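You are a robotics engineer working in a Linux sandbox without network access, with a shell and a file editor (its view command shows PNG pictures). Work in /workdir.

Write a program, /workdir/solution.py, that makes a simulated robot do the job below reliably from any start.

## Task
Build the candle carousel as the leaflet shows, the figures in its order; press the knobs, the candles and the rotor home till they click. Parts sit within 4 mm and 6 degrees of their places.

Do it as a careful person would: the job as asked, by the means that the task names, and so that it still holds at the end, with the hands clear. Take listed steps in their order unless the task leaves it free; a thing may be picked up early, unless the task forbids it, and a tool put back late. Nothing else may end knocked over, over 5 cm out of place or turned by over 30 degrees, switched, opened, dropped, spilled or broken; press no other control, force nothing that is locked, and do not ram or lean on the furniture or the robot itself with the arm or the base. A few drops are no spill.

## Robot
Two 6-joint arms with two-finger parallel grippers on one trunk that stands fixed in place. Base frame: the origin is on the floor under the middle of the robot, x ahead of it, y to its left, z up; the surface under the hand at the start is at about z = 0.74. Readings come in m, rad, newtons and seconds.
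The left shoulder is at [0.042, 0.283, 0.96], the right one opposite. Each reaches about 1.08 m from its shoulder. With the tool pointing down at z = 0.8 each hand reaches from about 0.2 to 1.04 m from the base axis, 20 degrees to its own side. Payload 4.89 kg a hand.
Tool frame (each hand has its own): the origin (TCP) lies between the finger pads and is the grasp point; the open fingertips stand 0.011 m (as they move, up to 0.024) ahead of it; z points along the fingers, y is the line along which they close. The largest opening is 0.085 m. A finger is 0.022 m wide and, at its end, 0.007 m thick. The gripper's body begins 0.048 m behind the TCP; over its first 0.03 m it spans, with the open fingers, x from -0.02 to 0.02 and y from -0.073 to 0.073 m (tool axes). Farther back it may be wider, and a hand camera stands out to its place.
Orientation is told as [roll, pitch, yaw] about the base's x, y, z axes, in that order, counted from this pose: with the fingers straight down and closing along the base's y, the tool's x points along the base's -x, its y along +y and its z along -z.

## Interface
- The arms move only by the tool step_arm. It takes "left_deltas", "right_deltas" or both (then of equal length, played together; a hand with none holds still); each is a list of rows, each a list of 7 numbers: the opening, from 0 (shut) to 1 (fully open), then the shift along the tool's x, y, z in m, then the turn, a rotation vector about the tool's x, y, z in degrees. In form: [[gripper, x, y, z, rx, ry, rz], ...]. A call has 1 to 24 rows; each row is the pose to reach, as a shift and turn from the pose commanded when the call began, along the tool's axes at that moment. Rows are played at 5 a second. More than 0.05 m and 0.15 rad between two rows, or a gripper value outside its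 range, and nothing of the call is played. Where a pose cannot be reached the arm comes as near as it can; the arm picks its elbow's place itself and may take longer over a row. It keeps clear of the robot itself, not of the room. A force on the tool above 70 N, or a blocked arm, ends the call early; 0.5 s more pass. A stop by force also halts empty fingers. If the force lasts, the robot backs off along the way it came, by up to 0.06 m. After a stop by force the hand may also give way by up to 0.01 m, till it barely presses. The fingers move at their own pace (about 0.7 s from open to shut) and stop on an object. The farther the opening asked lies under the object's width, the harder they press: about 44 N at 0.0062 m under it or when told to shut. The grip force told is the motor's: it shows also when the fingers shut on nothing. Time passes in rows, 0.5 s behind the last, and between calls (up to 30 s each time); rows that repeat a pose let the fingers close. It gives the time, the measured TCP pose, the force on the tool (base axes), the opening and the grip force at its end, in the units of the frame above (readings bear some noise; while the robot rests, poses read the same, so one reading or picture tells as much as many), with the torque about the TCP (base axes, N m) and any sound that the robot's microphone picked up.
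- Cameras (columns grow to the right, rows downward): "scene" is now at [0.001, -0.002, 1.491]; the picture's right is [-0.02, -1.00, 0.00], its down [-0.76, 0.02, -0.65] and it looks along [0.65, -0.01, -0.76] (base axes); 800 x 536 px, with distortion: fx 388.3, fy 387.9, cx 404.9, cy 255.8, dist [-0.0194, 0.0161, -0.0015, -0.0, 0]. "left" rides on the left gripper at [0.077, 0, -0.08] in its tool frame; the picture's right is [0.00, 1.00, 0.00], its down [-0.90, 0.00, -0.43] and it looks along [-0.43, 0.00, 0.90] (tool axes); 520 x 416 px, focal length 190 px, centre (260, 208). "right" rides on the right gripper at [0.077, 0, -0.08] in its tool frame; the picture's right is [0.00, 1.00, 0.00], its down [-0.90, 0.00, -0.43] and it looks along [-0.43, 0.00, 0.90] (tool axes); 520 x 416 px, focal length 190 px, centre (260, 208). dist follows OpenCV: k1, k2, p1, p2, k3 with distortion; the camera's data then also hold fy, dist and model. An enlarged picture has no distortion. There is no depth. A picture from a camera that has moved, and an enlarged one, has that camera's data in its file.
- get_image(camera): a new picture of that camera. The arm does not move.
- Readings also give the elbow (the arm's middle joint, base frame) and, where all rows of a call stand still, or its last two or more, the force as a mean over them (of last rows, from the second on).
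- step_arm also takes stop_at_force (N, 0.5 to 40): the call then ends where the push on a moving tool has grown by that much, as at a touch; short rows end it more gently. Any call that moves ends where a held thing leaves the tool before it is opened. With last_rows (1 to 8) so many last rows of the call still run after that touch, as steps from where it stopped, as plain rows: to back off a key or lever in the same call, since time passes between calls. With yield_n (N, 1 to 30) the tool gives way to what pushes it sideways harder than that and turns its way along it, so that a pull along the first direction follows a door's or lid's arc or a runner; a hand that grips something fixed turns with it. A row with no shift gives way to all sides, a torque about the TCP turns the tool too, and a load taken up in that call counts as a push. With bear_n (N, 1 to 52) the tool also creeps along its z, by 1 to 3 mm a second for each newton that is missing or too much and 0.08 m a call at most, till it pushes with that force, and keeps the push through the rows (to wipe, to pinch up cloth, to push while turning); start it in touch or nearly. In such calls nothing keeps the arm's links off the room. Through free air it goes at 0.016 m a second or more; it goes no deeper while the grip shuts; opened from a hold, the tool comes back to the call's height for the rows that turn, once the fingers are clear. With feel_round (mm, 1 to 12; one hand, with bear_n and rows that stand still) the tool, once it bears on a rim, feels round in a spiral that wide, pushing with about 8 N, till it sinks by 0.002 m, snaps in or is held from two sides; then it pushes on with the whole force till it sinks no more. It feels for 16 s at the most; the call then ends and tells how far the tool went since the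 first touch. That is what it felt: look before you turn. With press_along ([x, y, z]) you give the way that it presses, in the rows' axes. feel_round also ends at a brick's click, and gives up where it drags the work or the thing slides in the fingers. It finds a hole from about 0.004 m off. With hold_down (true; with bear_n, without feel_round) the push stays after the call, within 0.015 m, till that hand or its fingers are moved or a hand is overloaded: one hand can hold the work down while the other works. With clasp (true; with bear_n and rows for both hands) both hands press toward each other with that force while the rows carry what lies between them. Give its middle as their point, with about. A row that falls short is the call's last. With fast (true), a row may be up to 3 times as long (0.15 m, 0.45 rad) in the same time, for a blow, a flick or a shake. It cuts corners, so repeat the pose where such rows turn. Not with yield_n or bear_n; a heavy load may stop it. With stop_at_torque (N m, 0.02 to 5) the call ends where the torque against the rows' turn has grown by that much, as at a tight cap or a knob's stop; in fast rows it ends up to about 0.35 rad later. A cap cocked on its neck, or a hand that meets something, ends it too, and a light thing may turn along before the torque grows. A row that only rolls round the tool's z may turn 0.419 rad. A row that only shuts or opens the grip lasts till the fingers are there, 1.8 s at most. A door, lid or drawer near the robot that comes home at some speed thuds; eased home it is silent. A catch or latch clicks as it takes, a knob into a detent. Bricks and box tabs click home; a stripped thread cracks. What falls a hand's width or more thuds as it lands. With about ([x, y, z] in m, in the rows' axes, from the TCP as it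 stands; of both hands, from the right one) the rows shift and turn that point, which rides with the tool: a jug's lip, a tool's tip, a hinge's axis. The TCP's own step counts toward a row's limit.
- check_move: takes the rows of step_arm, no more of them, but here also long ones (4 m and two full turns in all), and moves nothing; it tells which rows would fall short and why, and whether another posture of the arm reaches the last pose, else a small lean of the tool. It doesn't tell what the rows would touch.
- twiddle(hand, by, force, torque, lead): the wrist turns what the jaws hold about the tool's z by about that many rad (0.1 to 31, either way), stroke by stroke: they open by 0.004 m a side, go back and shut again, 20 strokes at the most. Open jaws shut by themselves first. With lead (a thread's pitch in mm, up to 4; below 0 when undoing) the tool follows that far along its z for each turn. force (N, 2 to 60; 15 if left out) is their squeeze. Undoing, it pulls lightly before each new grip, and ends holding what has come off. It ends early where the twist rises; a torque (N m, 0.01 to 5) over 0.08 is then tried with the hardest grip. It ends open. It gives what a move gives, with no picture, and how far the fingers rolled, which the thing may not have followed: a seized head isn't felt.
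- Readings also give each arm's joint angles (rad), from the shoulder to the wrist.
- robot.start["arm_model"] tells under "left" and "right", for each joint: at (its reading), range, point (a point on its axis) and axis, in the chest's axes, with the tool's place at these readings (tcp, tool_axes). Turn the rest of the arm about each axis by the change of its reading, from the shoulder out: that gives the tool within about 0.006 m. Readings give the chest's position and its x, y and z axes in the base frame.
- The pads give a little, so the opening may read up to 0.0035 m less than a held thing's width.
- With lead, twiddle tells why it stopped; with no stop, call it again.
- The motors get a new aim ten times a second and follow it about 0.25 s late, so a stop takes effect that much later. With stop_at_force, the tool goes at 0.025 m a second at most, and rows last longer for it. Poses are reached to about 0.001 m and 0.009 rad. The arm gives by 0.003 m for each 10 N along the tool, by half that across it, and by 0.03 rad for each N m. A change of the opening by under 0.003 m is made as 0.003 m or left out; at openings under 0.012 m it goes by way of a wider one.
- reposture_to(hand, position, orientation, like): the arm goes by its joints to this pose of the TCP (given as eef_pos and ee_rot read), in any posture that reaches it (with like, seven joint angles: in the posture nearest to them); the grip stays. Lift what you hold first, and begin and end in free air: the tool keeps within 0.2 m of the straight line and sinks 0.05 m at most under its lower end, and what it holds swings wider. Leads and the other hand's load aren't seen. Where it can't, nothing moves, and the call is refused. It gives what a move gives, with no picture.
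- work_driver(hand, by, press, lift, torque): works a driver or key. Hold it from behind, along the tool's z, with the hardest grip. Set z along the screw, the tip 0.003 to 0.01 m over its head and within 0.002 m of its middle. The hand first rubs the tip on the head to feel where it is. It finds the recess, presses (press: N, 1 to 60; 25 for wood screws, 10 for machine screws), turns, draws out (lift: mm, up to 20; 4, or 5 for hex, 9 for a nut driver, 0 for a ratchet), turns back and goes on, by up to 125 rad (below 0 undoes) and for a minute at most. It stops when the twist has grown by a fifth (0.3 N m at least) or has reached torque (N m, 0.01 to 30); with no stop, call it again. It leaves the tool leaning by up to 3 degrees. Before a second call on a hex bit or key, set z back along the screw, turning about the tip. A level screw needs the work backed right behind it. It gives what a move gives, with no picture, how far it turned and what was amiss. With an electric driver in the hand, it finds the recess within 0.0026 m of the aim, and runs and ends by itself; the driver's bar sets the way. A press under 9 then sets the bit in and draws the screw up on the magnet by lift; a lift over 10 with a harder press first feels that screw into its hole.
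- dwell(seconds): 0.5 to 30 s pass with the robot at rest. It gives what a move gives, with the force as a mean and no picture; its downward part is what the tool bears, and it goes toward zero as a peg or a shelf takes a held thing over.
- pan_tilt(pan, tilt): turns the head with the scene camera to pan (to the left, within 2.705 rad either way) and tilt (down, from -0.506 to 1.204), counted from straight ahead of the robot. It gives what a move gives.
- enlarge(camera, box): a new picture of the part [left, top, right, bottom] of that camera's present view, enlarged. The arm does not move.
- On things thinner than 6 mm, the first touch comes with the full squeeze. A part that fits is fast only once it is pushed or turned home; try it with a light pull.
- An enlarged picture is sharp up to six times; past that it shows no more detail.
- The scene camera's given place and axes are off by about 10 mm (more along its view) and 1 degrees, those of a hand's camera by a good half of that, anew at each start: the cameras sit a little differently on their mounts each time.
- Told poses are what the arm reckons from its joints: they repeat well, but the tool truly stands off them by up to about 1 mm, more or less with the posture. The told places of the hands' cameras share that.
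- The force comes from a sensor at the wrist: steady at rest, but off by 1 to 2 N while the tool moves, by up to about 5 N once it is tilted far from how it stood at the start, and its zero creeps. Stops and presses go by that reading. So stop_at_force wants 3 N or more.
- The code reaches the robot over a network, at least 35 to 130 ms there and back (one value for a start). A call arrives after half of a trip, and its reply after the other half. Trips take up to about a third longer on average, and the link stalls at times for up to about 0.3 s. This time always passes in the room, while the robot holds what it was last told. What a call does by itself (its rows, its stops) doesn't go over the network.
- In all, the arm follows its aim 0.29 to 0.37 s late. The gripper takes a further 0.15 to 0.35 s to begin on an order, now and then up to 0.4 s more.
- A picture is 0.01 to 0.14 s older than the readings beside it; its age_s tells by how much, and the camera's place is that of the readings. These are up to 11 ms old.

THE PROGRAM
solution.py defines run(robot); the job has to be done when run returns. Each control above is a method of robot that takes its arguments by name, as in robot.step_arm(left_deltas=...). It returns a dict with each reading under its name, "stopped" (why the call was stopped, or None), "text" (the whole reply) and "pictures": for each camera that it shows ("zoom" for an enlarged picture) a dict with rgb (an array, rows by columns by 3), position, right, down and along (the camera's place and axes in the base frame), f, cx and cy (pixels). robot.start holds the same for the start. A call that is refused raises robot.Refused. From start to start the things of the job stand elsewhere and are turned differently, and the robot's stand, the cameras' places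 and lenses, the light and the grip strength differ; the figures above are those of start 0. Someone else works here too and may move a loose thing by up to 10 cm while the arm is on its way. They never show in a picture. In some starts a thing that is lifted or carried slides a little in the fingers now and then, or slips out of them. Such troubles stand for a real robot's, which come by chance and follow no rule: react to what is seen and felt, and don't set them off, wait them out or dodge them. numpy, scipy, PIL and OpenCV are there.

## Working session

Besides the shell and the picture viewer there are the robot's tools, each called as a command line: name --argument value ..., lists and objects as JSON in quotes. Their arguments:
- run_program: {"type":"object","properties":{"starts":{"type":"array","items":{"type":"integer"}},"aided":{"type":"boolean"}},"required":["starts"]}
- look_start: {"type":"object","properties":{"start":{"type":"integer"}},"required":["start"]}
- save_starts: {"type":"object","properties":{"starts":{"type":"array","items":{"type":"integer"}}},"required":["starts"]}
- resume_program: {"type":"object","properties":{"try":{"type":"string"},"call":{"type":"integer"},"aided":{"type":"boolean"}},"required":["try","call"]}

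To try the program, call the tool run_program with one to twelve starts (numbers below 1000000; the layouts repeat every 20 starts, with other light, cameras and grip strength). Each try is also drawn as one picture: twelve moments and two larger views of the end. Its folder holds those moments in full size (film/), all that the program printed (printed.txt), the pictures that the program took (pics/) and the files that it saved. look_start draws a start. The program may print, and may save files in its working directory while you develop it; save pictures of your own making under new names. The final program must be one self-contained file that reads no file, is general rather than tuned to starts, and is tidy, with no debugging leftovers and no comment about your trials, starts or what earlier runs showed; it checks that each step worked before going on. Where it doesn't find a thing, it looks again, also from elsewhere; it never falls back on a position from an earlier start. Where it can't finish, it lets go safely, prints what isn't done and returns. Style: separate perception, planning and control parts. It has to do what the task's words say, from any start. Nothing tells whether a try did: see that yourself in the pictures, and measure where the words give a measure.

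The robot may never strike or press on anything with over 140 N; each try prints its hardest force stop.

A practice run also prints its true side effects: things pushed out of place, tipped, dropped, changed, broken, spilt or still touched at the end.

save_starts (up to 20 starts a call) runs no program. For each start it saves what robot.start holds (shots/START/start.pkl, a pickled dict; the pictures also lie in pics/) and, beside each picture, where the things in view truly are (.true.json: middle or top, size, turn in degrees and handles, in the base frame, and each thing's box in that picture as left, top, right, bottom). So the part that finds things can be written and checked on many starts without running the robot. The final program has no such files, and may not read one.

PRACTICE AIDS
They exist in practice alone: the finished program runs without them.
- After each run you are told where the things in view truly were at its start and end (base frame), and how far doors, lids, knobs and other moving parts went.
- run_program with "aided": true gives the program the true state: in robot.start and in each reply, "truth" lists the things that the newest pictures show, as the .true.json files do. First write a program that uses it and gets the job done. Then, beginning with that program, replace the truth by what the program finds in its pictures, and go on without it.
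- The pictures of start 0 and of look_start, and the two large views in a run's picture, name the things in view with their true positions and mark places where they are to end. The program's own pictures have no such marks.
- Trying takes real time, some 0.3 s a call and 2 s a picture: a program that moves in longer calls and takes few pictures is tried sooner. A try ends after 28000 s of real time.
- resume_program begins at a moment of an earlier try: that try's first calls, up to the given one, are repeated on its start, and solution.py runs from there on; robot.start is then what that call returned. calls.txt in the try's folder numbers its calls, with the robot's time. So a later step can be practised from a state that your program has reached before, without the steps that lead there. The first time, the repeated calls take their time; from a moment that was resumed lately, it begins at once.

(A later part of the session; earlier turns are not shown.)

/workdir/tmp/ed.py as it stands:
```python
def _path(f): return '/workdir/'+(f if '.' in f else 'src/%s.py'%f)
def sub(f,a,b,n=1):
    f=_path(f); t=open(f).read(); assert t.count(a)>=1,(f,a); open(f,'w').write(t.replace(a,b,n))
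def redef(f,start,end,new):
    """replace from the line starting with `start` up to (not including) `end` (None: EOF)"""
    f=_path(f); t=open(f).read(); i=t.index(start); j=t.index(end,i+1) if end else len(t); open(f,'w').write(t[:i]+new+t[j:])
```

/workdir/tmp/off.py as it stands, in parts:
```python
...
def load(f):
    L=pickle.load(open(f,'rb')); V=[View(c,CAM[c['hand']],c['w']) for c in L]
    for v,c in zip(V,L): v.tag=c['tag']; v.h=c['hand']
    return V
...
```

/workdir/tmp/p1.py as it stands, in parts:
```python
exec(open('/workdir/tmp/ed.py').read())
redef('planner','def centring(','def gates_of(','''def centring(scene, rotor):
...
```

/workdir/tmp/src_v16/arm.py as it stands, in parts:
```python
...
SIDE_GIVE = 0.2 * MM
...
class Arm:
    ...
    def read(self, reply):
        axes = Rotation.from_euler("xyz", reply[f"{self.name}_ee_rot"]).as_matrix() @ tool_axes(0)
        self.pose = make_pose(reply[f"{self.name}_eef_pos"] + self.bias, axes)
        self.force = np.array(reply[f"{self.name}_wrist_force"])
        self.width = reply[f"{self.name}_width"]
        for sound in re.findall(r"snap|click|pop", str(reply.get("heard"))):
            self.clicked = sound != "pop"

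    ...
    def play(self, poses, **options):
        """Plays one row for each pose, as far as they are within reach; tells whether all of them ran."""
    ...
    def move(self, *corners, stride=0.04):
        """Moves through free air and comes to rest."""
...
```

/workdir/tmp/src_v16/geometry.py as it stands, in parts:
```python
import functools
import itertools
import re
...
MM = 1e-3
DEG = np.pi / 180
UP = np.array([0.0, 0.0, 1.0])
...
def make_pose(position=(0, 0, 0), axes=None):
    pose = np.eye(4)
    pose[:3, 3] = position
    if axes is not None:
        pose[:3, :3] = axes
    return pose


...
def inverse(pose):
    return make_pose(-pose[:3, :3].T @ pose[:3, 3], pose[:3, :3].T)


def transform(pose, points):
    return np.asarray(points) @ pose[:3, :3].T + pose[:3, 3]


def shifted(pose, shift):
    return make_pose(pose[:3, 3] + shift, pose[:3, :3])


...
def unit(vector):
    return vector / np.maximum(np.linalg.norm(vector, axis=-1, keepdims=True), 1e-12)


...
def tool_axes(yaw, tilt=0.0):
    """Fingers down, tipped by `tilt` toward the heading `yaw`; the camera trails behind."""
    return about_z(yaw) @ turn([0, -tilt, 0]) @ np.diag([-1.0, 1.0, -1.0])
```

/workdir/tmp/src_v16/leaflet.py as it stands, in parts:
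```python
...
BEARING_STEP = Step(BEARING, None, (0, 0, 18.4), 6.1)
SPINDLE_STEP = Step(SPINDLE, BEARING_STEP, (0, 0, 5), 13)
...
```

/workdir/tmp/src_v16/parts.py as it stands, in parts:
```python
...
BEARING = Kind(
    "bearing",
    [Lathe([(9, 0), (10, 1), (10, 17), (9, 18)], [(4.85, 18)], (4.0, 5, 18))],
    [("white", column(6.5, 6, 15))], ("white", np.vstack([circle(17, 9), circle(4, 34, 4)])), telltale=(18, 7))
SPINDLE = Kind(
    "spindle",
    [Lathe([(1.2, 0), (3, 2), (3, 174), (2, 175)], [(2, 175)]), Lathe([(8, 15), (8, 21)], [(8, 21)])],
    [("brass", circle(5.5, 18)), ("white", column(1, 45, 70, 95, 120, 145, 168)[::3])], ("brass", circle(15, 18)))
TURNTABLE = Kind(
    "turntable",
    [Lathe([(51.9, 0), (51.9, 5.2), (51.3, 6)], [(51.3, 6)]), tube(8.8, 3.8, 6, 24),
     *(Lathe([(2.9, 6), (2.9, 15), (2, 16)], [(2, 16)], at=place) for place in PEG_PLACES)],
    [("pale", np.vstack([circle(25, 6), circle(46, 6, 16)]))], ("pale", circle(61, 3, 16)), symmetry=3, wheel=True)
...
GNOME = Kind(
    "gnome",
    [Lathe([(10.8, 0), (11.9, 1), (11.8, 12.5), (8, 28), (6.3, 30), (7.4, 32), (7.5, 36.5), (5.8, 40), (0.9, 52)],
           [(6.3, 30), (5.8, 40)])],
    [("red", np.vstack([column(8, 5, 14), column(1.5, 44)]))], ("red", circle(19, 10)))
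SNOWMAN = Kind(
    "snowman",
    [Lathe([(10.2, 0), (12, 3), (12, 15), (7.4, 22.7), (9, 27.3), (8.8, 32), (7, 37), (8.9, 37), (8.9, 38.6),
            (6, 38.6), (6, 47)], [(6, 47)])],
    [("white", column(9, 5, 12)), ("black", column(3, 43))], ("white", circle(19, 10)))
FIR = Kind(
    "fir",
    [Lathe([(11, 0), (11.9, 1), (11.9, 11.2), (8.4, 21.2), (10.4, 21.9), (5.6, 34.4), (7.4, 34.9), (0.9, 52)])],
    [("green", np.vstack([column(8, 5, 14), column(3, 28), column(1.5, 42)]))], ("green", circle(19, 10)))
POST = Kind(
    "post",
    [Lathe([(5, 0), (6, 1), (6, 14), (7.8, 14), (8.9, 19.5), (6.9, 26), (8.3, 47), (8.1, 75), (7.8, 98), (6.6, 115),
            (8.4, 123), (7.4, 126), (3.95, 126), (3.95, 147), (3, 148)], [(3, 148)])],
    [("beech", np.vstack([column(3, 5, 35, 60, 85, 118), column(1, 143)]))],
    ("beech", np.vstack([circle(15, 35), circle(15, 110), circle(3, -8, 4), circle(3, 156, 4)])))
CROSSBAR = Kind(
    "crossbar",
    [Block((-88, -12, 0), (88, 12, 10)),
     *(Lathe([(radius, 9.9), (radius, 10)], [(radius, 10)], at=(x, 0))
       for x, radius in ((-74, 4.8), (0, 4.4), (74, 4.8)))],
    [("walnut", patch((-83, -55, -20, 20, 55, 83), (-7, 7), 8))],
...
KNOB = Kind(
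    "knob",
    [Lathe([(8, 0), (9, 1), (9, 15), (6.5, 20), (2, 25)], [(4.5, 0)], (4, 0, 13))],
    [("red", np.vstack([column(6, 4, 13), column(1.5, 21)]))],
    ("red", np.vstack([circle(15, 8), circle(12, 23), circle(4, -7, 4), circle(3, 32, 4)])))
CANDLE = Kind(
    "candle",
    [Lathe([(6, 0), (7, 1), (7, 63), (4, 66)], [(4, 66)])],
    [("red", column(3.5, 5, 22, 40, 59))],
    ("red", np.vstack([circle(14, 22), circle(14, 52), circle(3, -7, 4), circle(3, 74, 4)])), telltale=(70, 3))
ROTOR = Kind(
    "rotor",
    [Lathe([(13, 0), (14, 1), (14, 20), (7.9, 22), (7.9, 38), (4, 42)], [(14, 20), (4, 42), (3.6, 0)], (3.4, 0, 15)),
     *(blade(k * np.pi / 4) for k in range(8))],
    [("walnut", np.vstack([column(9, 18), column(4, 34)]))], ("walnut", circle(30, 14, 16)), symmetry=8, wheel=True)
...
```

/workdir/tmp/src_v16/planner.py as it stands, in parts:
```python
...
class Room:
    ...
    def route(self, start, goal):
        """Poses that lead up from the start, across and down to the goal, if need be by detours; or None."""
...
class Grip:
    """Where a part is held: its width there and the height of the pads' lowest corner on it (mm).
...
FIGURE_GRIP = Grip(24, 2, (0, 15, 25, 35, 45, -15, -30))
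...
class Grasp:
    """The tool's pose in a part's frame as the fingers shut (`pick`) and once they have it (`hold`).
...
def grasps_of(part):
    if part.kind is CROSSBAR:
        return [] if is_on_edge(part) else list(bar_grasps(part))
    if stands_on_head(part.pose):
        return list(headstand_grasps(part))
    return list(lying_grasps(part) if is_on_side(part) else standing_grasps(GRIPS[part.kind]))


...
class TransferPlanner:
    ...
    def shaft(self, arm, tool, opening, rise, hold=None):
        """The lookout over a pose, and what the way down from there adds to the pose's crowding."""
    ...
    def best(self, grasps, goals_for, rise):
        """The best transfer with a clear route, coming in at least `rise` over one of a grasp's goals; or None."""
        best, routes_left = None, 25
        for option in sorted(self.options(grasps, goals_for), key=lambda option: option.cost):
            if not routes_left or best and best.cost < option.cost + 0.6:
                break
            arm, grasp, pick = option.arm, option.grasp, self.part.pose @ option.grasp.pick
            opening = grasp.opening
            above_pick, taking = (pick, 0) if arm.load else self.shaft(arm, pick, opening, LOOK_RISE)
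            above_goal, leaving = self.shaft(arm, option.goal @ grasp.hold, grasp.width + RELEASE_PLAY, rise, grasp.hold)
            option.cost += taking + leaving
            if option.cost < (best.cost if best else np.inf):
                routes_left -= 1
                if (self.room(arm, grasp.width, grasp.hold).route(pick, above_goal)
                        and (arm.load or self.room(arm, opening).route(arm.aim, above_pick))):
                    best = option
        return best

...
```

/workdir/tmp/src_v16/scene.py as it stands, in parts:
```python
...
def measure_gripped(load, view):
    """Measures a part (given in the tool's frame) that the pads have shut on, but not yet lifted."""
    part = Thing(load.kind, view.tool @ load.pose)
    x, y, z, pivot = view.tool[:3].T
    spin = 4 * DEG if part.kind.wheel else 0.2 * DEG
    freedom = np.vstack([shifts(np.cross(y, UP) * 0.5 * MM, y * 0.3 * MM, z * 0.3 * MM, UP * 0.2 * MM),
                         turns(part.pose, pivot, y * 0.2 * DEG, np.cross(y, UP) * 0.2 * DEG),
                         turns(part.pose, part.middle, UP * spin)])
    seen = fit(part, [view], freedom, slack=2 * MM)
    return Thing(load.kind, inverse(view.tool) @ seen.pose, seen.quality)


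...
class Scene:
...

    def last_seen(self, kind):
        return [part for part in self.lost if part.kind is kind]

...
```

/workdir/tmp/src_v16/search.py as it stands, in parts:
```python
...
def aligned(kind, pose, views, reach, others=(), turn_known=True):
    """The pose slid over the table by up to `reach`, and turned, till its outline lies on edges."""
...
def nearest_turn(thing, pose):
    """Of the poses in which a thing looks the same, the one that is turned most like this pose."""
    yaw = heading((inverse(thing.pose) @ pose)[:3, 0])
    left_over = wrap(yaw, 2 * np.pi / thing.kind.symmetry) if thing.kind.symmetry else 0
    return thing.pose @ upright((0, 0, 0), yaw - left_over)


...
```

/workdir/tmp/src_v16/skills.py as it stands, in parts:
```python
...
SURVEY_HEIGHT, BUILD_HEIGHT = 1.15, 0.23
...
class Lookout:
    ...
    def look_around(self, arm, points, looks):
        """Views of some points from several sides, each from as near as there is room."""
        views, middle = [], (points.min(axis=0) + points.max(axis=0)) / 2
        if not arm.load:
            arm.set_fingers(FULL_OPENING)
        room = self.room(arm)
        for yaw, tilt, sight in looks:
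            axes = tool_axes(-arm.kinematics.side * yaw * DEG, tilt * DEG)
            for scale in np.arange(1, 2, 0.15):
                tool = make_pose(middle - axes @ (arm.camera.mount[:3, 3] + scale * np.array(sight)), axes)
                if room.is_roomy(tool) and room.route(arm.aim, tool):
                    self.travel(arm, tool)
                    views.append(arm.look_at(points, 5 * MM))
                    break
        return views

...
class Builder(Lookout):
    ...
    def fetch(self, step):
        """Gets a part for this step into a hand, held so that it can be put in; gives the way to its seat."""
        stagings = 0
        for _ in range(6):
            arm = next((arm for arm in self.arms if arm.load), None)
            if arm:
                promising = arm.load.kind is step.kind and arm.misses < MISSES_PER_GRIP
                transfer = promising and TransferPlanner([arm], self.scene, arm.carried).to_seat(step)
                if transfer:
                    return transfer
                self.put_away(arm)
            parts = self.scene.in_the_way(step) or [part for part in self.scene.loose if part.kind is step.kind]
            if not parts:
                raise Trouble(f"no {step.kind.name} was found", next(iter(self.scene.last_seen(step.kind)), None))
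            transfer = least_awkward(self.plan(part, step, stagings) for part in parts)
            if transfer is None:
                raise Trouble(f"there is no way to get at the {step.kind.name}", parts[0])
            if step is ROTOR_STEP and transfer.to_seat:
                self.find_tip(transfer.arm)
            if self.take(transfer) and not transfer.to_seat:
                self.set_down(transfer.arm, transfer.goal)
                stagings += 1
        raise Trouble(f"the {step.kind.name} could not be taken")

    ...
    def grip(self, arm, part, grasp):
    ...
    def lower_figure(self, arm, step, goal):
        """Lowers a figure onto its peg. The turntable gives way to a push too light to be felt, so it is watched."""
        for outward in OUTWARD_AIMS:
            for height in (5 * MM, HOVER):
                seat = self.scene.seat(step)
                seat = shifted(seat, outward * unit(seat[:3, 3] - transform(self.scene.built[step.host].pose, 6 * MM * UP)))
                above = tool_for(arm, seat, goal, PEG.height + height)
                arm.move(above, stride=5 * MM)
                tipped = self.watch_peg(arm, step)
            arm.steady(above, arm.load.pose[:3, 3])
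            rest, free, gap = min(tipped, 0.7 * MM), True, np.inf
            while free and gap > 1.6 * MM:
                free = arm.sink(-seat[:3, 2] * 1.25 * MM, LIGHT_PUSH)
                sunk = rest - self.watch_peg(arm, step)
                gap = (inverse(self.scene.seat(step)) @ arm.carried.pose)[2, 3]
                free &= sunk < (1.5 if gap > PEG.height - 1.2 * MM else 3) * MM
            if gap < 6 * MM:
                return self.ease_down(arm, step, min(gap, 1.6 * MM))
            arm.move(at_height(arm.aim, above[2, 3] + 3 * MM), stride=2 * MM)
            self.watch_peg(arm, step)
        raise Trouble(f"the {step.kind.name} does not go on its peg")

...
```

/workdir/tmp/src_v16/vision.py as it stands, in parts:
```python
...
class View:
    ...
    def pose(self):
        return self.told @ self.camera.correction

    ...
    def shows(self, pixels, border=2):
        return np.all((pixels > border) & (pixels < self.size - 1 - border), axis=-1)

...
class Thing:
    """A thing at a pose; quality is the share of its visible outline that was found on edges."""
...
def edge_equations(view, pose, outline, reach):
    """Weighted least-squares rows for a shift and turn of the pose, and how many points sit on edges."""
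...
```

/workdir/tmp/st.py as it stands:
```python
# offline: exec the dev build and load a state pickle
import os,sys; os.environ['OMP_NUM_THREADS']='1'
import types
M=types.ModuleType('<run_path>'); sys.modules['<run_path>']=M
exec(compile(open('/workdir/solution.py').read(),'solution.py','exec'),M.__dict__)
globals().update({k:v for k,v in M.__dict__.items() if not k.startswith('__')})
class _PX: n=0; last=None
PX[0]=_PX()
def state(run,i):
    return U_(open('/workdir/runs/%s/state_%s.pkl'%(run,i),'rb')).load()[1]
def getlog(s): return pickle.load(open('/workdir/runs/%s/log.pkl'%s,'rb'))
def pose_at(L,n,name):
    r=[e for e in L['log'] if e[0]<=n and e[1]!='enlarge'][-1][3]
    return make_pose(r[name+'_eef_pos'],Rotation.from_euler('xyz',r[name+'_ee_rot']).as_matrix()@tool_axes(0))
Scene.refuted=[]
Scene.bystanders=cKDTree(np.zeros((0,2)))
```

```bash
cd /workdir && for f in src/*.py; do awk -v f=$f 'length($0)>120 {print f":"NR": "$0}' $f; done; cat src/shapes.py
```

```text
src/arm.py:120:         """Goes this far in small steps, giving way to side forces; tells whether it did so against less than `limit`."""
src/arm.py:129:             self.play([shifted(self.aim, along * min(1.5 * MM, way @ along) + side * SIDE_GIVE * (np.linalg.norm(side) > 1))])
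src/fallen.py:31:     angles = random.uniform(-np.pi, np.pi, (count, 3)) * (1, 0, 1) + np.outer(random.normal(lean, 10 * DEG, count), (0, 1, 0))
src/leaflet.py:23: FIGURE_STEPS = [Step(kind, TURNTABLE_STEP, (*PEG_PLACES[peg], 6), 10) for kind, peg in ((GNOME, 1), (SNOWMAN, 0), (FIR, 2))]
src/planner.py:196: GRIPS = {BEARING: Grip(20, 8), SPINDLE: Grip(6, 130, lower_soles=(100, 70, 40)), TURNTABLE: Grip(17.5, 7.5, (35, 42, 50)),
src/planner.py:257:         yield Grasp(pick, inverse(tipped) @ pick, grip.width * MM, 0.4 * (tilt < 0) + 0.01 * abs(tilt) + 0.15 * abs(roll))
src/planner.py:336:     """How a part is stood on the table: upright, but a bar that is held by its faces so far aslant that it falls flat."""
src/planner.py:411:             above_goal, leaving = self.shaft(arm, option.goal @ grasp.hold, grasp.width + RELEASE_PLAY, rise, grasp.hold)
src/planner.py:423:         return [Grasp(inverse(arm.load.pose), inverse(arm.load.pose), arm.width, 0.0)] if arm.load else grasps_of(self.part)
src/planner.py:470:         """A transfer that lays the part on its side at the handiest of these goals, rolled so that the hand is on top."""
src/planner.py:494:         goal = make_pose(transform(self.scene.seat(BEARING_STEP), np.array(SPINDLE_STEP.place) * MM), swing @ pose[:3, :3])
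src/planner.py:595:     return [(make_pose(top - aslant @ hole, aslant), hole) for top, hole in zip((tip, first, second), (foot, *holes))], seat
src/scene.py:272:             return nearest_turn(Thing(part.kind, aligned(part.kind, part.pose, views, 3 * MM, others, False)), part.pose)
src/scene.py:274:         scores = sum(colour_scores(figure.kind, poses @ upright(np.array(figure.place) * MM), views) for figure in figures)
src/scene.py:360:         return [part for part in self.loose if part.kind is step.kind and np.linalg.norm(part.middle - middle) < 15 * MM]
src/scene.py:374:         """Takes a loose part to have this pose; if it stands in the rack, the rack and its other parts are off as much."""
src/scene.py:433:         hints = [part.pose for part in lost if all(drift(kind, part.pose, thing.pose) > 10 * MM for thing in self.things)]
src/skills.py:7: SURVEY_STOPS = ((0.47, 0.36, -20, 0), (0.76, 0.36, 5, 10), (0.80, 0.08, 30, 12), (0.62, 0.15, 75, 0), (0.50, 0.05, 15, 0))
src/skills.py:78:                 arm.move(make_pose(((x, y, SURVEY_HEIGHT) + shift) * (1, side, 1), tool_axes(side * yaw * DEG, tilt * DEG)))
src/skills.py:384:                 seat = shifted(seat, outward * unit(seat[:3, 3] - transform(self.scene.built[step.host].pose, 6 * MM * UP)))
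src/vision.py:105:         """Takes the pixels that the hand and these things cover out of the search, but for where bare things lie on top."""
src/vision.py:309:         found = [(view, *edge_equations(view, pose, outline, reach)) for (view, outline), reach in zip(outlines, reaches)]
from geometry import *
# ======================================================================================
# Shapes: solids that can tell their outline as a camera sees it.
# ======================================================================================


class Lathe:
    """A turned solid about a vertical axis, given in mm.

    profile: (radius, height) from foot to top; rims: circles that show as edges;
    bore: (radius, from height, to height) of a hole along the axis.
    """

    def __init__(self, profile, rims=(), bore=None, at=(0, 0)):
        self.profile = np.array(profile, float) * MM
        self.rims = np.array(rims, float).reshape(-1, 2) * MM
        self.bore = None if bore is None else np.array(bore, float) * MM
        self.at = np.array([*at, 0.0]) * MM
        self.radius = self.profile[:, 0].max()
        self.low, self.high = self.profile[[0, -1], 1]
        self.centre = self.at + UP * (self.low + self.high) / 2
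        self.reach = np.hypot(self.radius, (self.high - self.low) / 2)
        self.shell = np.vstack([self.ring(radius, height, 6 * MM)[0] for radius, height in self.profile])

    def contains(self, points, margin=0.0):
        local = points - self.at
        radial, height = np.hypot(local[..., 0], local[..., 1]), local[..., 2]
        wall = np.interp(height, self.profile[:, 1], self.profile[:, 0])
        inside = (radial < wall - margin) & (height > self.low + margin) & (height < self.high - margin)
        if self.bore is not None:
            radius, low, high = self.bore
            inside &= ~((radial < radius + margin) & (height > low - margin) & (height < high + margin))
        return inside

    def cuts(self, points, eye, margin):
        rays = unit(eye - points)
        first = np.maximum(np.sum((self.centre - points) * rays, axis=1) - self.reach, 0.3 * MM)
        depths = first[:, None] + np.linspace(0, 1, 60) ** 1.6 * 2 * self.reach
        return self.contains(points[:, None] + depths[..., None] * rays[:, None], margin).any(axis=1)

    def ring(self, radius, height, spacing):
        count = int(np.clip(2 * np.pi * radius / spacing, 12, 72))
        angle = np.arange(count) * 2 * np.pi / count
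        outward = np.c_[np.cos(angle), np.sin(angle), np.zeros(count)]
        return self.at + radius * outward + height * UP, outward

    def edges(self, eye, spacing):
        """Points and tangents of the rims and of the silhouette from `eye`."""
        points, tangents = [], []
        for radius, height in self.rims:
            ring, outward = self.ring(radius, height, spacing)
            points.append(ring)
            tangents.append(np.cross(UP, outward))
        closed = np.vstack([[0, self.low], self.profile, [0, self.high]])
        runs = np.diff(closed, axis=0)
        normals = unit(np.c_[runs[:, 1], -runs[:, 0]])
        for k, (radius, height) in enumerate(self.profile):
            if len(self.rims) and np.abs(self.rims - [radius, height]).max(axis=1).min() < 1e-5:
                continue
            ring, outward = self.ring(radius, height, spacing)
            below, above = (np.sum((n[0] * outward + n[1] * UP) * (eye - ring), axis=1) > 0
                            for n in normals[k:k + 2])
            points.append(ring[below != above])
            tangents.append(np.cross(UP, outward)[below != above])
        local = eye - self.at
        for start, run, normal in zip(closed, runs, normals):
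            length = np.linalg.norm(run)
            if normal[0] < 0.2 or length < 0.5 * spacing:
                continue
            cosine = (start[0] - normal[1] / normal[0] * (local[2] - start[1])) / max(np.hypot(*local[:2]), 1e-9)
            if abs(cosine) >= 1:
                continue
            count = int(np.clip(length / spacing, 1, 30))
            line = start + np.outer((np.arange(count) + 0.5) / count, run)
            for side in (-1, 1):
                angle = heading(local) + side * np.arccos(cosine)
                outward = np.array([np.cos(angle), np.sin(angle), 0])
                points.append(self.at + np.outer(line[:, 0], outward) + np.outer(line[:, 1], UP))
                tangents.append(np.tile((run[0] * outward + run[1] * UP) / length, (count, 1)))
        return np.vstack(points), np.vstack(tangents)

    def surface(self, spacing):
        outline = np.vstack([self.profile, [0, self.high]])
        travel = np.r_[0, np.cumsum(np.linalg.norm(np.diff(outline, axis=0), axis=1))]
        stops = np.linspace(0, travel[-1], int(travel[-1] / spacing) + 2)
        radii, heights = (np.interp(stops, travel, column) for column in outline.T)
        return np.vstack([self.ring(r, h, spacing)[0] for r, h in zip(radii, heights)])


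class Block:
    """A box between two corners (mm) in a frame of its own."""

    def __init__(self, low, high, frame=None):
        self.corners = np.sort(np.array([low, high], float), axis=0) * MM
        self.frame = np.eye(4) if frame is None else frame
        self.into = inverse(self.frame)
        self.middle = self.corners.mean(axis=0)
        self.half = self.corners[1] - self.middle
        self.centre = transform(self.frame, self.middle)
        self.reach = np.linalg.norm(self.half)
        self.vertices = transform(self.frame, list(itertools.product(*self.corners.T)))

    @property
    def shell(self):
        return self.edges(None, 0.02)[0] if self.reach > 0.05 else self.vertices

    def cuts(self, points, eye, margin):
        start = transform(self.into, points) - self.middle
        run = transform(self.into, eye) - self.middle - start + 1e-12
        near, far = np.sort([(side * (self.half - margin) - start) / run for side in (-1, 1)], axis=0)
        return np.maximum(near.max(axis=1), 0) < np.minimum(far.min(axis=1), 1)

    def distance(self, points):
        excess = np.abs(transform(self.into, points) - self.middle) - self.half
        return np.linalg.norm(np.maximum(excess, 0), axis=-1) + np.minimum(excess.max(axis=-1), 0)

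    def edges(self, eye, spacing):
        pairs = [[a, b] for a, b in itertools.combinations(range(8), 2) if a ^ b in (1, 2, 4)]
        return straight_edges(self.vertices[pairs], spacing)

    def surface(self, spacing):
        ticks = [np.linspace(low, high, int((high - low) / spacing) + 2) for low, high in self.corners.T]
        grid = np.stack(np.meshgrid(*ticks), axis=-1).reshape(-1, 3)
        return transform(self.frame, grid[np.isclose(np.abs(grid - self.middle), self.half).any(axis=1)])


class Vane:
    """A flat and convex plate, given by the corners of its middle plane and its thickness in metres."""

    def __init__(self, corners, thickness):
        self.centre = corners.mean(axis=0)
        self.reach = np.linalg.norm(corners - self.centre, axis=1).max() + thickness
        following = np.roll(corners, -1, axis=0)
        normal = unit(np.cross(corners[1] - corners[0], corners[2] - corners[1]))
        faces = [side * thickness / 2 * normal for side in (-1, 1)]
        self.shell = np.vstack([corners + face for face in faces])
        self.sides = [ends for face in faces for ends in zip(corners + face, following + face)]
        self.outward = np.vstack([unit(np.cross(following - corners, normal)), normal, -normal])
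        self.bounds = (self.shell @ self.outward.T).max(axis=0)

    def cuts(self, points, eye, margin):
        run = (eye - points) @ self.outward.T + 1e-12
        shares = (self.bounds - margin - points @ self.outward.T) / run
        return np.where(run < 0, shares, 0).max(axis=1).clip(0) < np.where(run > 0, shares, 1).min(axis=1).clip(max=1)

    def edges(self, eye, spacing):
        return straight_edges(self.sides, spacing)

    def surface(self, spacing):
        rim = self.edges(None, 1.5 * spacing)[0]
        return np.vstack([rim, (rim[::2] + self.centre) / 2])


def straight_edges(ends, spacing):
    """Points and tangents along straight edges, each given by its two ends."""
    points, tangents = [], []
    for start, end in ends:
        count = int(np.clip(np.linalg.norm(end - start) / spacing, 1, 30))
        points.append(start + np.outer((np.arange(count) + 0.5) / count, end - start))
        tangents.append(np.tile(unit(end - start), (count, 1)))
    return np.vstack(points), np.vstack(tangents)


def hidden_by(solids, points, eye, margin=0.15 * MM):
    """Which points are cut off from the eye by the solids (all in one frame)."""
    hidden = np.zeros(len(points), bool)
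    rays = unit(eye - points)
    for solid in solids:
        along = np.sum((solid.centre - points) * rays, axis=1)
        miss = np.linalg.norm(points + along[:, None] * rays - solid.centre, axis=1)
        near = np.flatnonzero((miss < solid.reach) & (along > -solid.reach) & ~hidden)
        if len(near):
            hidden[near] = solid.cuts(points[near], eye, margin)
    return hidden
```

```bash
cd /workdir && cat > tmp/x.py <<'EOF'
exec(open('/workdir/tmp/ed.py').read())
sub('arm','"""Goes this far in small steps, giving way to side forces; tells whether it did so against less than `limit`."""','"""Goes this far in small steps, giving way to side forces; tells whether the push stayed under `limit`."""')
sub('arm','''            self.play([shifted(self.aim, along * min(1.5 * MM, way @ along) + side * SIDE_GIVE * (np.linalg.norm(side) > 1))])
''','''            give = side * SIDE_GIVE * (np.linalg.norm(side) > 1)
            self.play([shifted(self.aim, along * min(1.5 * MM, way @ along) + give)])
''')
sub('fallen','''    angles = random.uniform(-np.pi, np.pi, (count, 3)) * (1, 0, 1) + np.outer(random.normal(lean, 10 * DEG, count), (0, 1, 0))
''','''    angles = random.uniform(-np.pi, np.pi, (count, 3))
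    angles[:, 1] = random.normal(lean, 10 * DEG, count)
''')
sub('leaflet','10) for kind, peg in','10)\n                for kind, peg in')
sub('planner','''GRIPS = {BEARING: Grip(20, 8), SPINDLE: Grip(6, 130, lower_soles=(100, 70, 40)), TURNTABLE: Grip(17.5, 7.5, (35, 42, 50)),
         GNOME: FIGURE_GRIP, SNOWMAN: FIGURE_GRIP, FIR: FIGURE_GRIP, POST: Grip(16.5, 88, lower_soles=(62, 36)),
         CROSSBAR: Grip(24, 2, (0, 15, -15)), KNOB: Grip(18, 2), CANDLE: Grip(14, 34, lower_soles=(20,)),
         ROTOR: Grip(16, 24, (0, 15, -15))}
''','''GRIPS = {BEARING: Grip(20, 8), SPINDLE: Grip(6, 130, lower_soles=(100, 70, 40)),
         TURNTABLE: Grip(17.5, 7.5, (35, 42, 50)), GNOME: FIGURE_GRIP, SNOWMAN: FIGURE_GRIP, FIR: FIGURE_GRIP,
         POST: Grip(16.5, 88, lower_soles=(62, 36)), CROSSBAR: Grip(24, 2, (0, 15, -15)), KNOB: Grip(18, 2),
         CANDLE: Grip(14, 34, lower_soles=(20,)), ROTOR: Grip(16, 24, (0, 15, -15))}
''')
sub('planner','''        yield Grasp(pick, inverse(tipped) @ pick, grip.width * MM, 0.4 * (tilt < 0) + 0.01 * abs(tilt) + 0.15 * abs(roll))
''','''        cost = 0.4 * (tilt < 0) + 0.01 * abs(tilt) + 0.15 * abs(roll)
        yield Grasp(pick, inverse(tipped) @ pick, grip.width * MM, cost)
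''')
sub('planner','"""How a part is stood on the table: upright, but a bar that is held by its faces so far aslant that it falls flat."""','"""How a part is stood on the table: upright, but a bar held by its faces so far aslant that it falls flat."""')
sub('planner','''            opening = grasp.opening
''','''            opening, place = grasp.opening, option.goal @ grasp.hold
''')
sub('planner','self.shaft(arm, option.goal @ grasp.hold, grasp.width','self.shaft(arm, place, grasp.width')
sub('planner','''        return [Grasp(inverse(arm.load.pose), inverse(arm.load.pose), arm.width, 0.0)] if arm.load else grasps_of(self.part)
''','''        if not arm.load:
            return grasps_of(self.part)
        return [Grasp(inverse(arm.load.pose), inverse(arm.load.pose), arm.width, 0.0)]
''')
sub('planner','"""A transfer that lays the part on its side at the handiest of these goals, rolled so that the hand is on top."""','"""A transfer that lays the part on its side at the handiest of these goals, with the hand on top of it."""')
sub('planner','''        goal = make_pose(transform(self.scene.seat(BEARING_STEP), np.array(SPINDLE_STEP.place) * MM), swing @ pose[:3, :3])
''','''        foot = transform(self.scene.seat(BEARING_STEP), np.array(SPINDLE_STEP.place) * MM)
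        goal = make_pose(foot, swing @ pose[:3, :3])
''')
sub('planner','''    return [(make_pose(top - aslant @ hole, aslant), hole) for top, hole in zip((tip, first, second), (foot, *holes))], seat
''','''    gates = [(make_pose(top - aslant @ hole, aslant), hole) for top, hole in zip((tip, first, second), (foot, *holes))]
    return gates, seat
''')
sub('scene','''            return nearest_turn(Thing(part.kind, aligned(part.kind, part.pose, views, 3 * MM, others, False)), part.pose)
''','''            pose = aligned(part.kind, part.pose, views, 3 * MM, others, turn_known=False)
            return nearest_turn(Thing(part.kind, pose), part.pose)
''')
sub('scene','* MM), views) for figure in figures)','* MM), views)\n                     for figure in figures)')
sub('scene','''        return [part for part in self.loose if part.kind is step.kind and np.linalg.norm(part.middle - middle) < 15 * MM]
''','''        return [part for part in self.loose_ones(step.kind) if np.linalg.norm(part.middle - middle) < 15 * MM]
''')
sub('scene','''    def last_seen(self, kind):''','''    def loose_ones(self, kind):
        return [part for part in self.loose if part.kind is kind]

    def last_seen(self, kind):''')
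sub('skills',"[part for part in self.scene.loose if part.kind is step.kind]","self.scene.loose_ones(step.kind)")
sub('scene','"""Takes a loose part to have this pose; if it stands in the rack, the rack and its other parts are off as much."""','"""Takes a loose part to have this pose; if it stands in the rack, all else there is off as much."""')
sub('scene','for part in lost if all(drift','for part in lost\n                 if all(drift')
sub('skills','(0.80, 0.08, 30, 12), (0.62','(0.80, 0.08, 30, 12),\n                (0.62')
sub('skills','''                arm.move(make_pose(((x, y, SURVEY_HEIGHT) + shift) * (1, side, 1), tool_axes(side * yaw * DEG, tilt * DEG)))
''','''                place = ((x, y, SURVEY_HEIGHT) + shift) * (1, side, 1)
                arm.move(make_pose(place, tool_axes(side * yaw * DEG, tilt * DEG)))
''')
sub('skills','''                seat = self.scene.seat(step)
                seat = shifted(seat, outward * unit(seat[:3, 3] - transform(self.scene.built[step.host].pose, 6 * MM * UP)))
''','''                seat, hub = self.scene.seat(step), transform(self.scene.built[step.host].pose, 6 * MM * UP)
                seat = shifted(seat, outward * unit(seat[:3, 3] - hub))
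''')
sub('vision','"""Takes the pixels that the hand and these things cover out of the search, but for where bare things lie on top."""','"""Takes what the hand and these things cover out of the search, but for where bare things lie on top."""')
sub('vision','''        found = [(view, *edge_equations(view, pose, outline, reach)) for (view, outline), reach in zip(outlines, reaches)]
''','''        found = [(view, *edge_equations(view, pose, outline, reach))
                 for (view, outline), reach in zip(outlines, reaches)]
''')
sub('scene',"    x, y, z, pivot = view.tool[:3].T\n    spin","    _, y, z, pivot = view.tool[:3].T\n    spin")
sub('geometry','import functools\n','''"""Builds the candle carousel as its leaflet shows.

Perception finds the parts by their colours and fits their shapes to the edges that the hand cameras see. Planning
chooses arm, grasp and route. Control takes each part, feels it onto its seat and checks it there. After any trouble
the robot takes a fresh look, and goes on with the first step of the leaflet that is still open.
"""
import functools
''')
EOF
python tmp/x.py; for f in src/*.py; do awk -v f=$f 'length($0)>120 {print f":"NR": "$0}' $f; done; ./mk "DEV['keys']=('Trouble','Error','NOT','END','TOP','WANTED','Not done','RIGHTED','AFTER ALL'); DEV['maxrec']=14"; python -c "exec(open('tmp/st.py').read())"; grep -n -B6 -A3 "Trouble" runs/048_start100/full.txt runs/048_start105/full.txt | cut -c1-200; df -h /workdir | tail -1; du -sh runs
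```

```text
3257 lines
runs/048_start100/full.txt-196-[278]   fit#117 measure_tipped turntable q0.75 [-0.6  0.3  0.  -0.6 -0.3 -0. ]
runs/048_start100/full.txt-197-[278]   fit#118 measure_tipped peg q0.00 [0. 0. 0. 0. 0. 0.]
runs/048_start100/full.txt-198-[278]   peg tipped -1.7 fig out/on/up [-1.1 -7.4 -8.8] lean 5.2 z 45.7
runs/048_start100/full.txt-199-[282]   fit#119 measure_tipped turntable q0.52 [ 0.2  0.3 -0.1 -0.5  0.3  1.2]
runs/048_start100/full.txt-200-[282]   fit#120 measure_tipped peg q0.00 [0. 0. 0. 0. 0. 0.]
runs/048_start100/full.txt-201-[282]   peg tipped -2.1 fig out/on/up [  0.   0. -10.] lean 5.4 z 45.5
runs/048_start100/full.txt:202:Trouble: there is no room to look.
runs/048_start100/full.txt-203-[292]   fit#121 sharpen base q0.93 [-0.1  0.1  0.2 -0.  -0.   0. ]
runs/048_start100/full.txt-204-[292]   fit#122 measure_seated spindle q0.94 [ 0.2 -0.2  0.  -2.  -0.4 -0.1]
runs/048_start100/full.txt-205-[292]   fit#123 measure_seated turntable q0.87 [ 0.  -1.   0.1  3.1 -1.  -2.3]
--
runs/048_start105/full.txt-221-[296]   fit#133 measure_seated turntable q0.81 [-0.1 -0.9  0.1  3.6  1.   2.1]
runs/048_start105/full.txt-222-[296]   fit#134 measure_seated snowman q0.94 [ 0.3  0.   0.8  0.4 -0.1  0. ]
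runs/048_start105/full.txt-223-[296]   home snowman [ 0.3 -0.2  0.8  0.3 -0.2 -0. ]
runs/048_start105/full.txt-224-[296]  built snowman [ 0.3 -0.2 -0. ] lean 5.2
runs/048_start105/full.txt-225-[296] STEP 5 fir 
runs/048_start105/full.txt-226-[296]  plan fir right pick 90/35/0 place 120/30/-1 cost 1.1 
runs/048_start105/full.txt:227:Trouble: there is no clear route.
runs/048_start105/full.txt-228-[305]   fit#135 sharpen base q0.95 [ 0.2  0.2 -0.1  0.  -0.   0.2]
runs/048_start105/full.txt-229-[305]   fit#136 measure_seated spindle q0.94 [-0.3 -0.5  0.1  2.6  0.3  0.1]
runs/048_start105/full.txt-230-[305]   fit#137 measure_seated turntable q0.91 [ 0.   0.5 -0.  -2.2 -0.7  2.2]
/dev/vda        252G   20G   62G  24% /
18G	runs
```

```bash
cd /workdir && sed -n 186,236p runs/047_start93/full.txt | cut -c1-170; grep -c "no room to look" runs/04[0-8]*/full.txt | grep -v ":0"; grep -c "keeled" runs/04[0-8]*/full.txt | grep -v ":0"; grep -h "^Trouble" runs/04[1-8]*/full.txt | sort | uniq -c | sort -rn
```

```text
[271]   fit#112 measure_tipped peg q0.00 [ 0.  0.  0.  0.  0. -0.]
[271]   peg tipped -0.6 fig out/on/up [ 0.3  0.3 -6.8] lean 6.7 z 46.5
[272]   sink True F [-0.4  0.6 -1.5] part [ 34.7 -11.9  54. ]
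[273]   fit#113 measure_tipped turntable q0.70 [ 0.1 -0.1 -0.   0.2 -0.1  0. ]
[273]   fit#114 measure_tipped peg q0.00 [ 0.  0.  0.  0.  0. -0.]
[273]   peg tipped -0.5 fig out/on/up [ 0.3  0.5 -7.9] lean 6.8 z 46.5
[274]   sink True F [-0.4  0.4 -0.6] part [ 34.8 -11.8  52.7]
[275]   fit#115 measure_tipped turntable q0.72 [-0.2  0.2 -0.1  0.1 -0.5  0. ]
[275]   fit#116 measure_tipped peg q0.00 [ 0.  0.  0.  0.  0. -0.]
[275]   peg tipped -0.3 fig out/on/up [ 0.4  0.5 -9.4] lean 7.1 z 46.4
[277]   fit#117 measure_tipped turntable q0.74 [-0.7  0.6 -0.2 -1.4 -1.7  0. ]
[277]   fit#118 measure_tipped peg q0.00 [ 0.  0.  0.  0.  0. -0.]
[277]   peg tipped -1.8 fig out/on/up [-0.3 -0.5 -8.9] lean 6.6 z 46.3
[281]   fit#119 measure_tipped turntable q0.68 [-0.3  0.2 -0.2 -0.1  0.1  0. ]
[281]   fit#120 measure_tipped peg q0.00 [ 0.  0.  0.  0. -0. -0.]
[281]   peg tipped -1.8 fig out/on/up [  0.   0. -10.] lean 6.7 z 46.1
Trouble: there is no room to look.
[293]   fit#121 sharpen base q0.89 [ 0.2 -0.2 -0.1  0.  -0.   0. ]
[293]   fit#122 measure_seated spindle q0.28 [-0.9  0.  -0.   0.7  3.2 -0. ]
[293]   fit#123 measure_seated spindle q0.86 [-0.4  0.4 -0.3  0.  -0.1  0. ]
[293]   fit#124 measure_seated turntable q0.61 [-1.7 -1.1 -0.6  1.8 -0.8  5.1]
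[293]   fit#125 measure_seated turntable q0.73 [-0.4 -0.2 -0.1 -0.8  0.7  0.4]
[293]   fit#126 measure_seated snowman q0.79 [-1.1  0.5  1.1 -0.1 -0.2 -0. ]
[293]   home snowman [-0.2  0.4  1.5 -0.2 -0.1  0. ]
[297]   fit#127 sharpen base q0.97 [ 0.1  0.3 -0.1  0.   0.  -0. ]
[297]   fit#128 measure_seated spindle q0.86 [ 0.  -0.6  0.2 -0.3 -0.4 -0.1]
[315]   fit#129 sharpen base q0.88 [-0.1 -0.2  0.4 -0.  -0.   0. ]
[315]   fit#130 measure_seated spindle q0.27 [-0.8 -0.2 -0.1  8.7 -8.1  0.8]
[315]   fit#131 measure_seated spindle q0.87 [-0.8 -0.  -0.5  0.1 -0.1  0.1]
[315]   fit#132 measure_seated turntable q0.70 [ 0.1 -0.3  0.2 -2.   0.2  0.6]
[315]   fit#133 measure_seated turntable q0.74 [-0.2  0.2 -0.1  0.6  0.1  0.2]
[315]   fit#134 measure_seated gnome q0.91 [-1.8  0.9  0.1  0.6  0.1  0.3]
[315]   home gnome [-0.3  0.9  1.2  0.8 -0.2 -0. ]
[315]   fit#135 measure_seated snowman q0.79 [-0.8  0.3  1.5  0.3 -0.   0.2]
[315]   home snowman [-0.2  0.3  1.7  0.  -0.3  0. ]
Trouble: the spindle has keeled over.
[325]   fit#136 sharpen base q0.93 [ 0.   0.1 -0.4 -0.   0.  -0. ]
[325]   fit#137 measure_seated spindle q0.88 [-0.4  0.  -0.3 -0.   0.1 -0.1]
[325]   fit#138 measure_seated turntable q0.69 [0.2 0.  0.2 0.2 0.4 0.2]
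[329]   fit#139 sharpen base q0.97 [ 0.1  0.3  0.  -0.   0.  -0. ]
[329]   fit#140 measure_seated spindle q0.87 [ 0.3 -0.2  0.3 -0.1 -0.3  0. ]
[347]   fit#141 sharpen base q0.90 [-0.  -0.4  0.2  0.  -0.   0. ]
[347]   fit#142 measure_seated spindle q0.87 [ 0.1  0.4  0.  -1.8 -1.  -0.1]
[347]   fit#143 measure_seated turntable q0.80 [ 0.7  0.2  0.   0.  -5.  -1.1]
[347]   fit#144 measure_seated gnome q0.79 [ 0.2  0.2  0.4 -0.5  0.6 -0.1]
[347]   home gnome [0.1 0.9 0.4 0.7 0.5 0. ]
[347]   fit#145 measure_seated snowman q0.80 [ 0.2  0.2  0.1 -0.1  1.  -0.1]
[347]   home snowman [0.2 0.4 0.1 0.5 0.5 0. ]
[347]  recovered; loose:  []
[347] STEP 5 fir 
[347]  plan fir right pick 60/35/0 place 121/29/-4 cost 1.3 
runs/041_start54/full.txt:1
runs/044_start80/full.txt:1
runs/047_start93/full.txt:1
runs/048_start100/full.txt:1
runs/042_start68/full.txt:1
runs/047_start93/full.txt:1
     25 Trouble: there is no way to get at the knob.
     11 Trouble: the bearing is not where it was.
     10 Trouble: the knob slid in the fingers.
     10 Trouble: the knob is not where it was.
      9 Trouble: no snowman was found.
      9 Trouble: no rotor was found.
      8 Trouble: the turntable slid in the fingers.
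      8 Trouble: the knob slipped out of the fingers.
      8 Trouble: no crossbar was found.
      6 Trouble: no bearing was found.
      5 Trouble: the spindle slipped out of the fingers.
      5 Trouble: the rotor slid in the fingers.
      5 Trouble: the post slipped out of the fingers.
      5 Trouble: the crossbar slipped out of the fingers.
      5 Trouble: the bearing slipped out of the fingers.
      4 Trouble: there is no room to look.
      4 Trouble: the rotor does not go in.
      4 Trouble: the knob is not home.
      4 Trouble: the knob has been moved.
      4 Trouble: the fingers met something.
      4 Trouble: the crossbar slid in the fingers.
      4 Trouble: the candle slid in the fingers.
      3 Trouble: there is no way to get at the gnome.
      3 Trouble: the turntable slipped out of the fingers.
      3 Trouble: the turntable is not where it was.
      3 Trouble: the spindle slid in the fingers.
      3 Trouble: the snowman slipped out of the fingers.
      3 Trouble: the gnome is not home.
      3 Trouble: no spindle was found.
      2 Trouble: there is no way to get at the crossbar.
      2 Trouble: the turntable does not go down.
      2 Trouble: the spindle has keeled over.
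      2 Trouble: the snowman slid in the fingers.
      2 Trouble: the rotor slipped out of the fingers.
      2 Trouble: the gnome slipped out of the fingers.
      2 Trouble: the fir slipped out of the fingers.
      2 Trouble: the fingers missed the knob.
      2 Trouble: the bearing has been moved.
      2 Trouble: the arm did not arrive.
      2 Trouble: no candle was found.
      1 Trouble: there is no way to get at the fir.
      1 Trouble: there is no way to get at the bearing.
      1 Trouble: there is no clear route.
      1 Trouble: the spindle is not where it was put.
      1 Trouble: the snowman is not where it was.
      1 Trouble: the snowman is not home.
      1 Trouble: the rotor is not where it was.
      1 Trouble: the rotor is not home.
      1 Trouble: the post slid in the fingers.
      1 Trouble: the post is not where it was put.
      1 Trouble: the post is not home.
      1 Trouble: the place for the fir has moved.
      1 Trouble: the gnome is not where it was.
      1 Trouble: the fir slid in the fingers.
      1 Trouble: the crossbar does not go in.
      1 Trouble: the close views of the base do not agree.
      1 Trouble: the candle slipped out of the fingers.
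      1 Trouble: the candle is not where it was.
      1 Trouble: the bearing slid in the fingers.
      1 Trouble: the bearing is not home.
      1 Trouble: the base is not where it was.
      1 Trouble: no knob was found.
```

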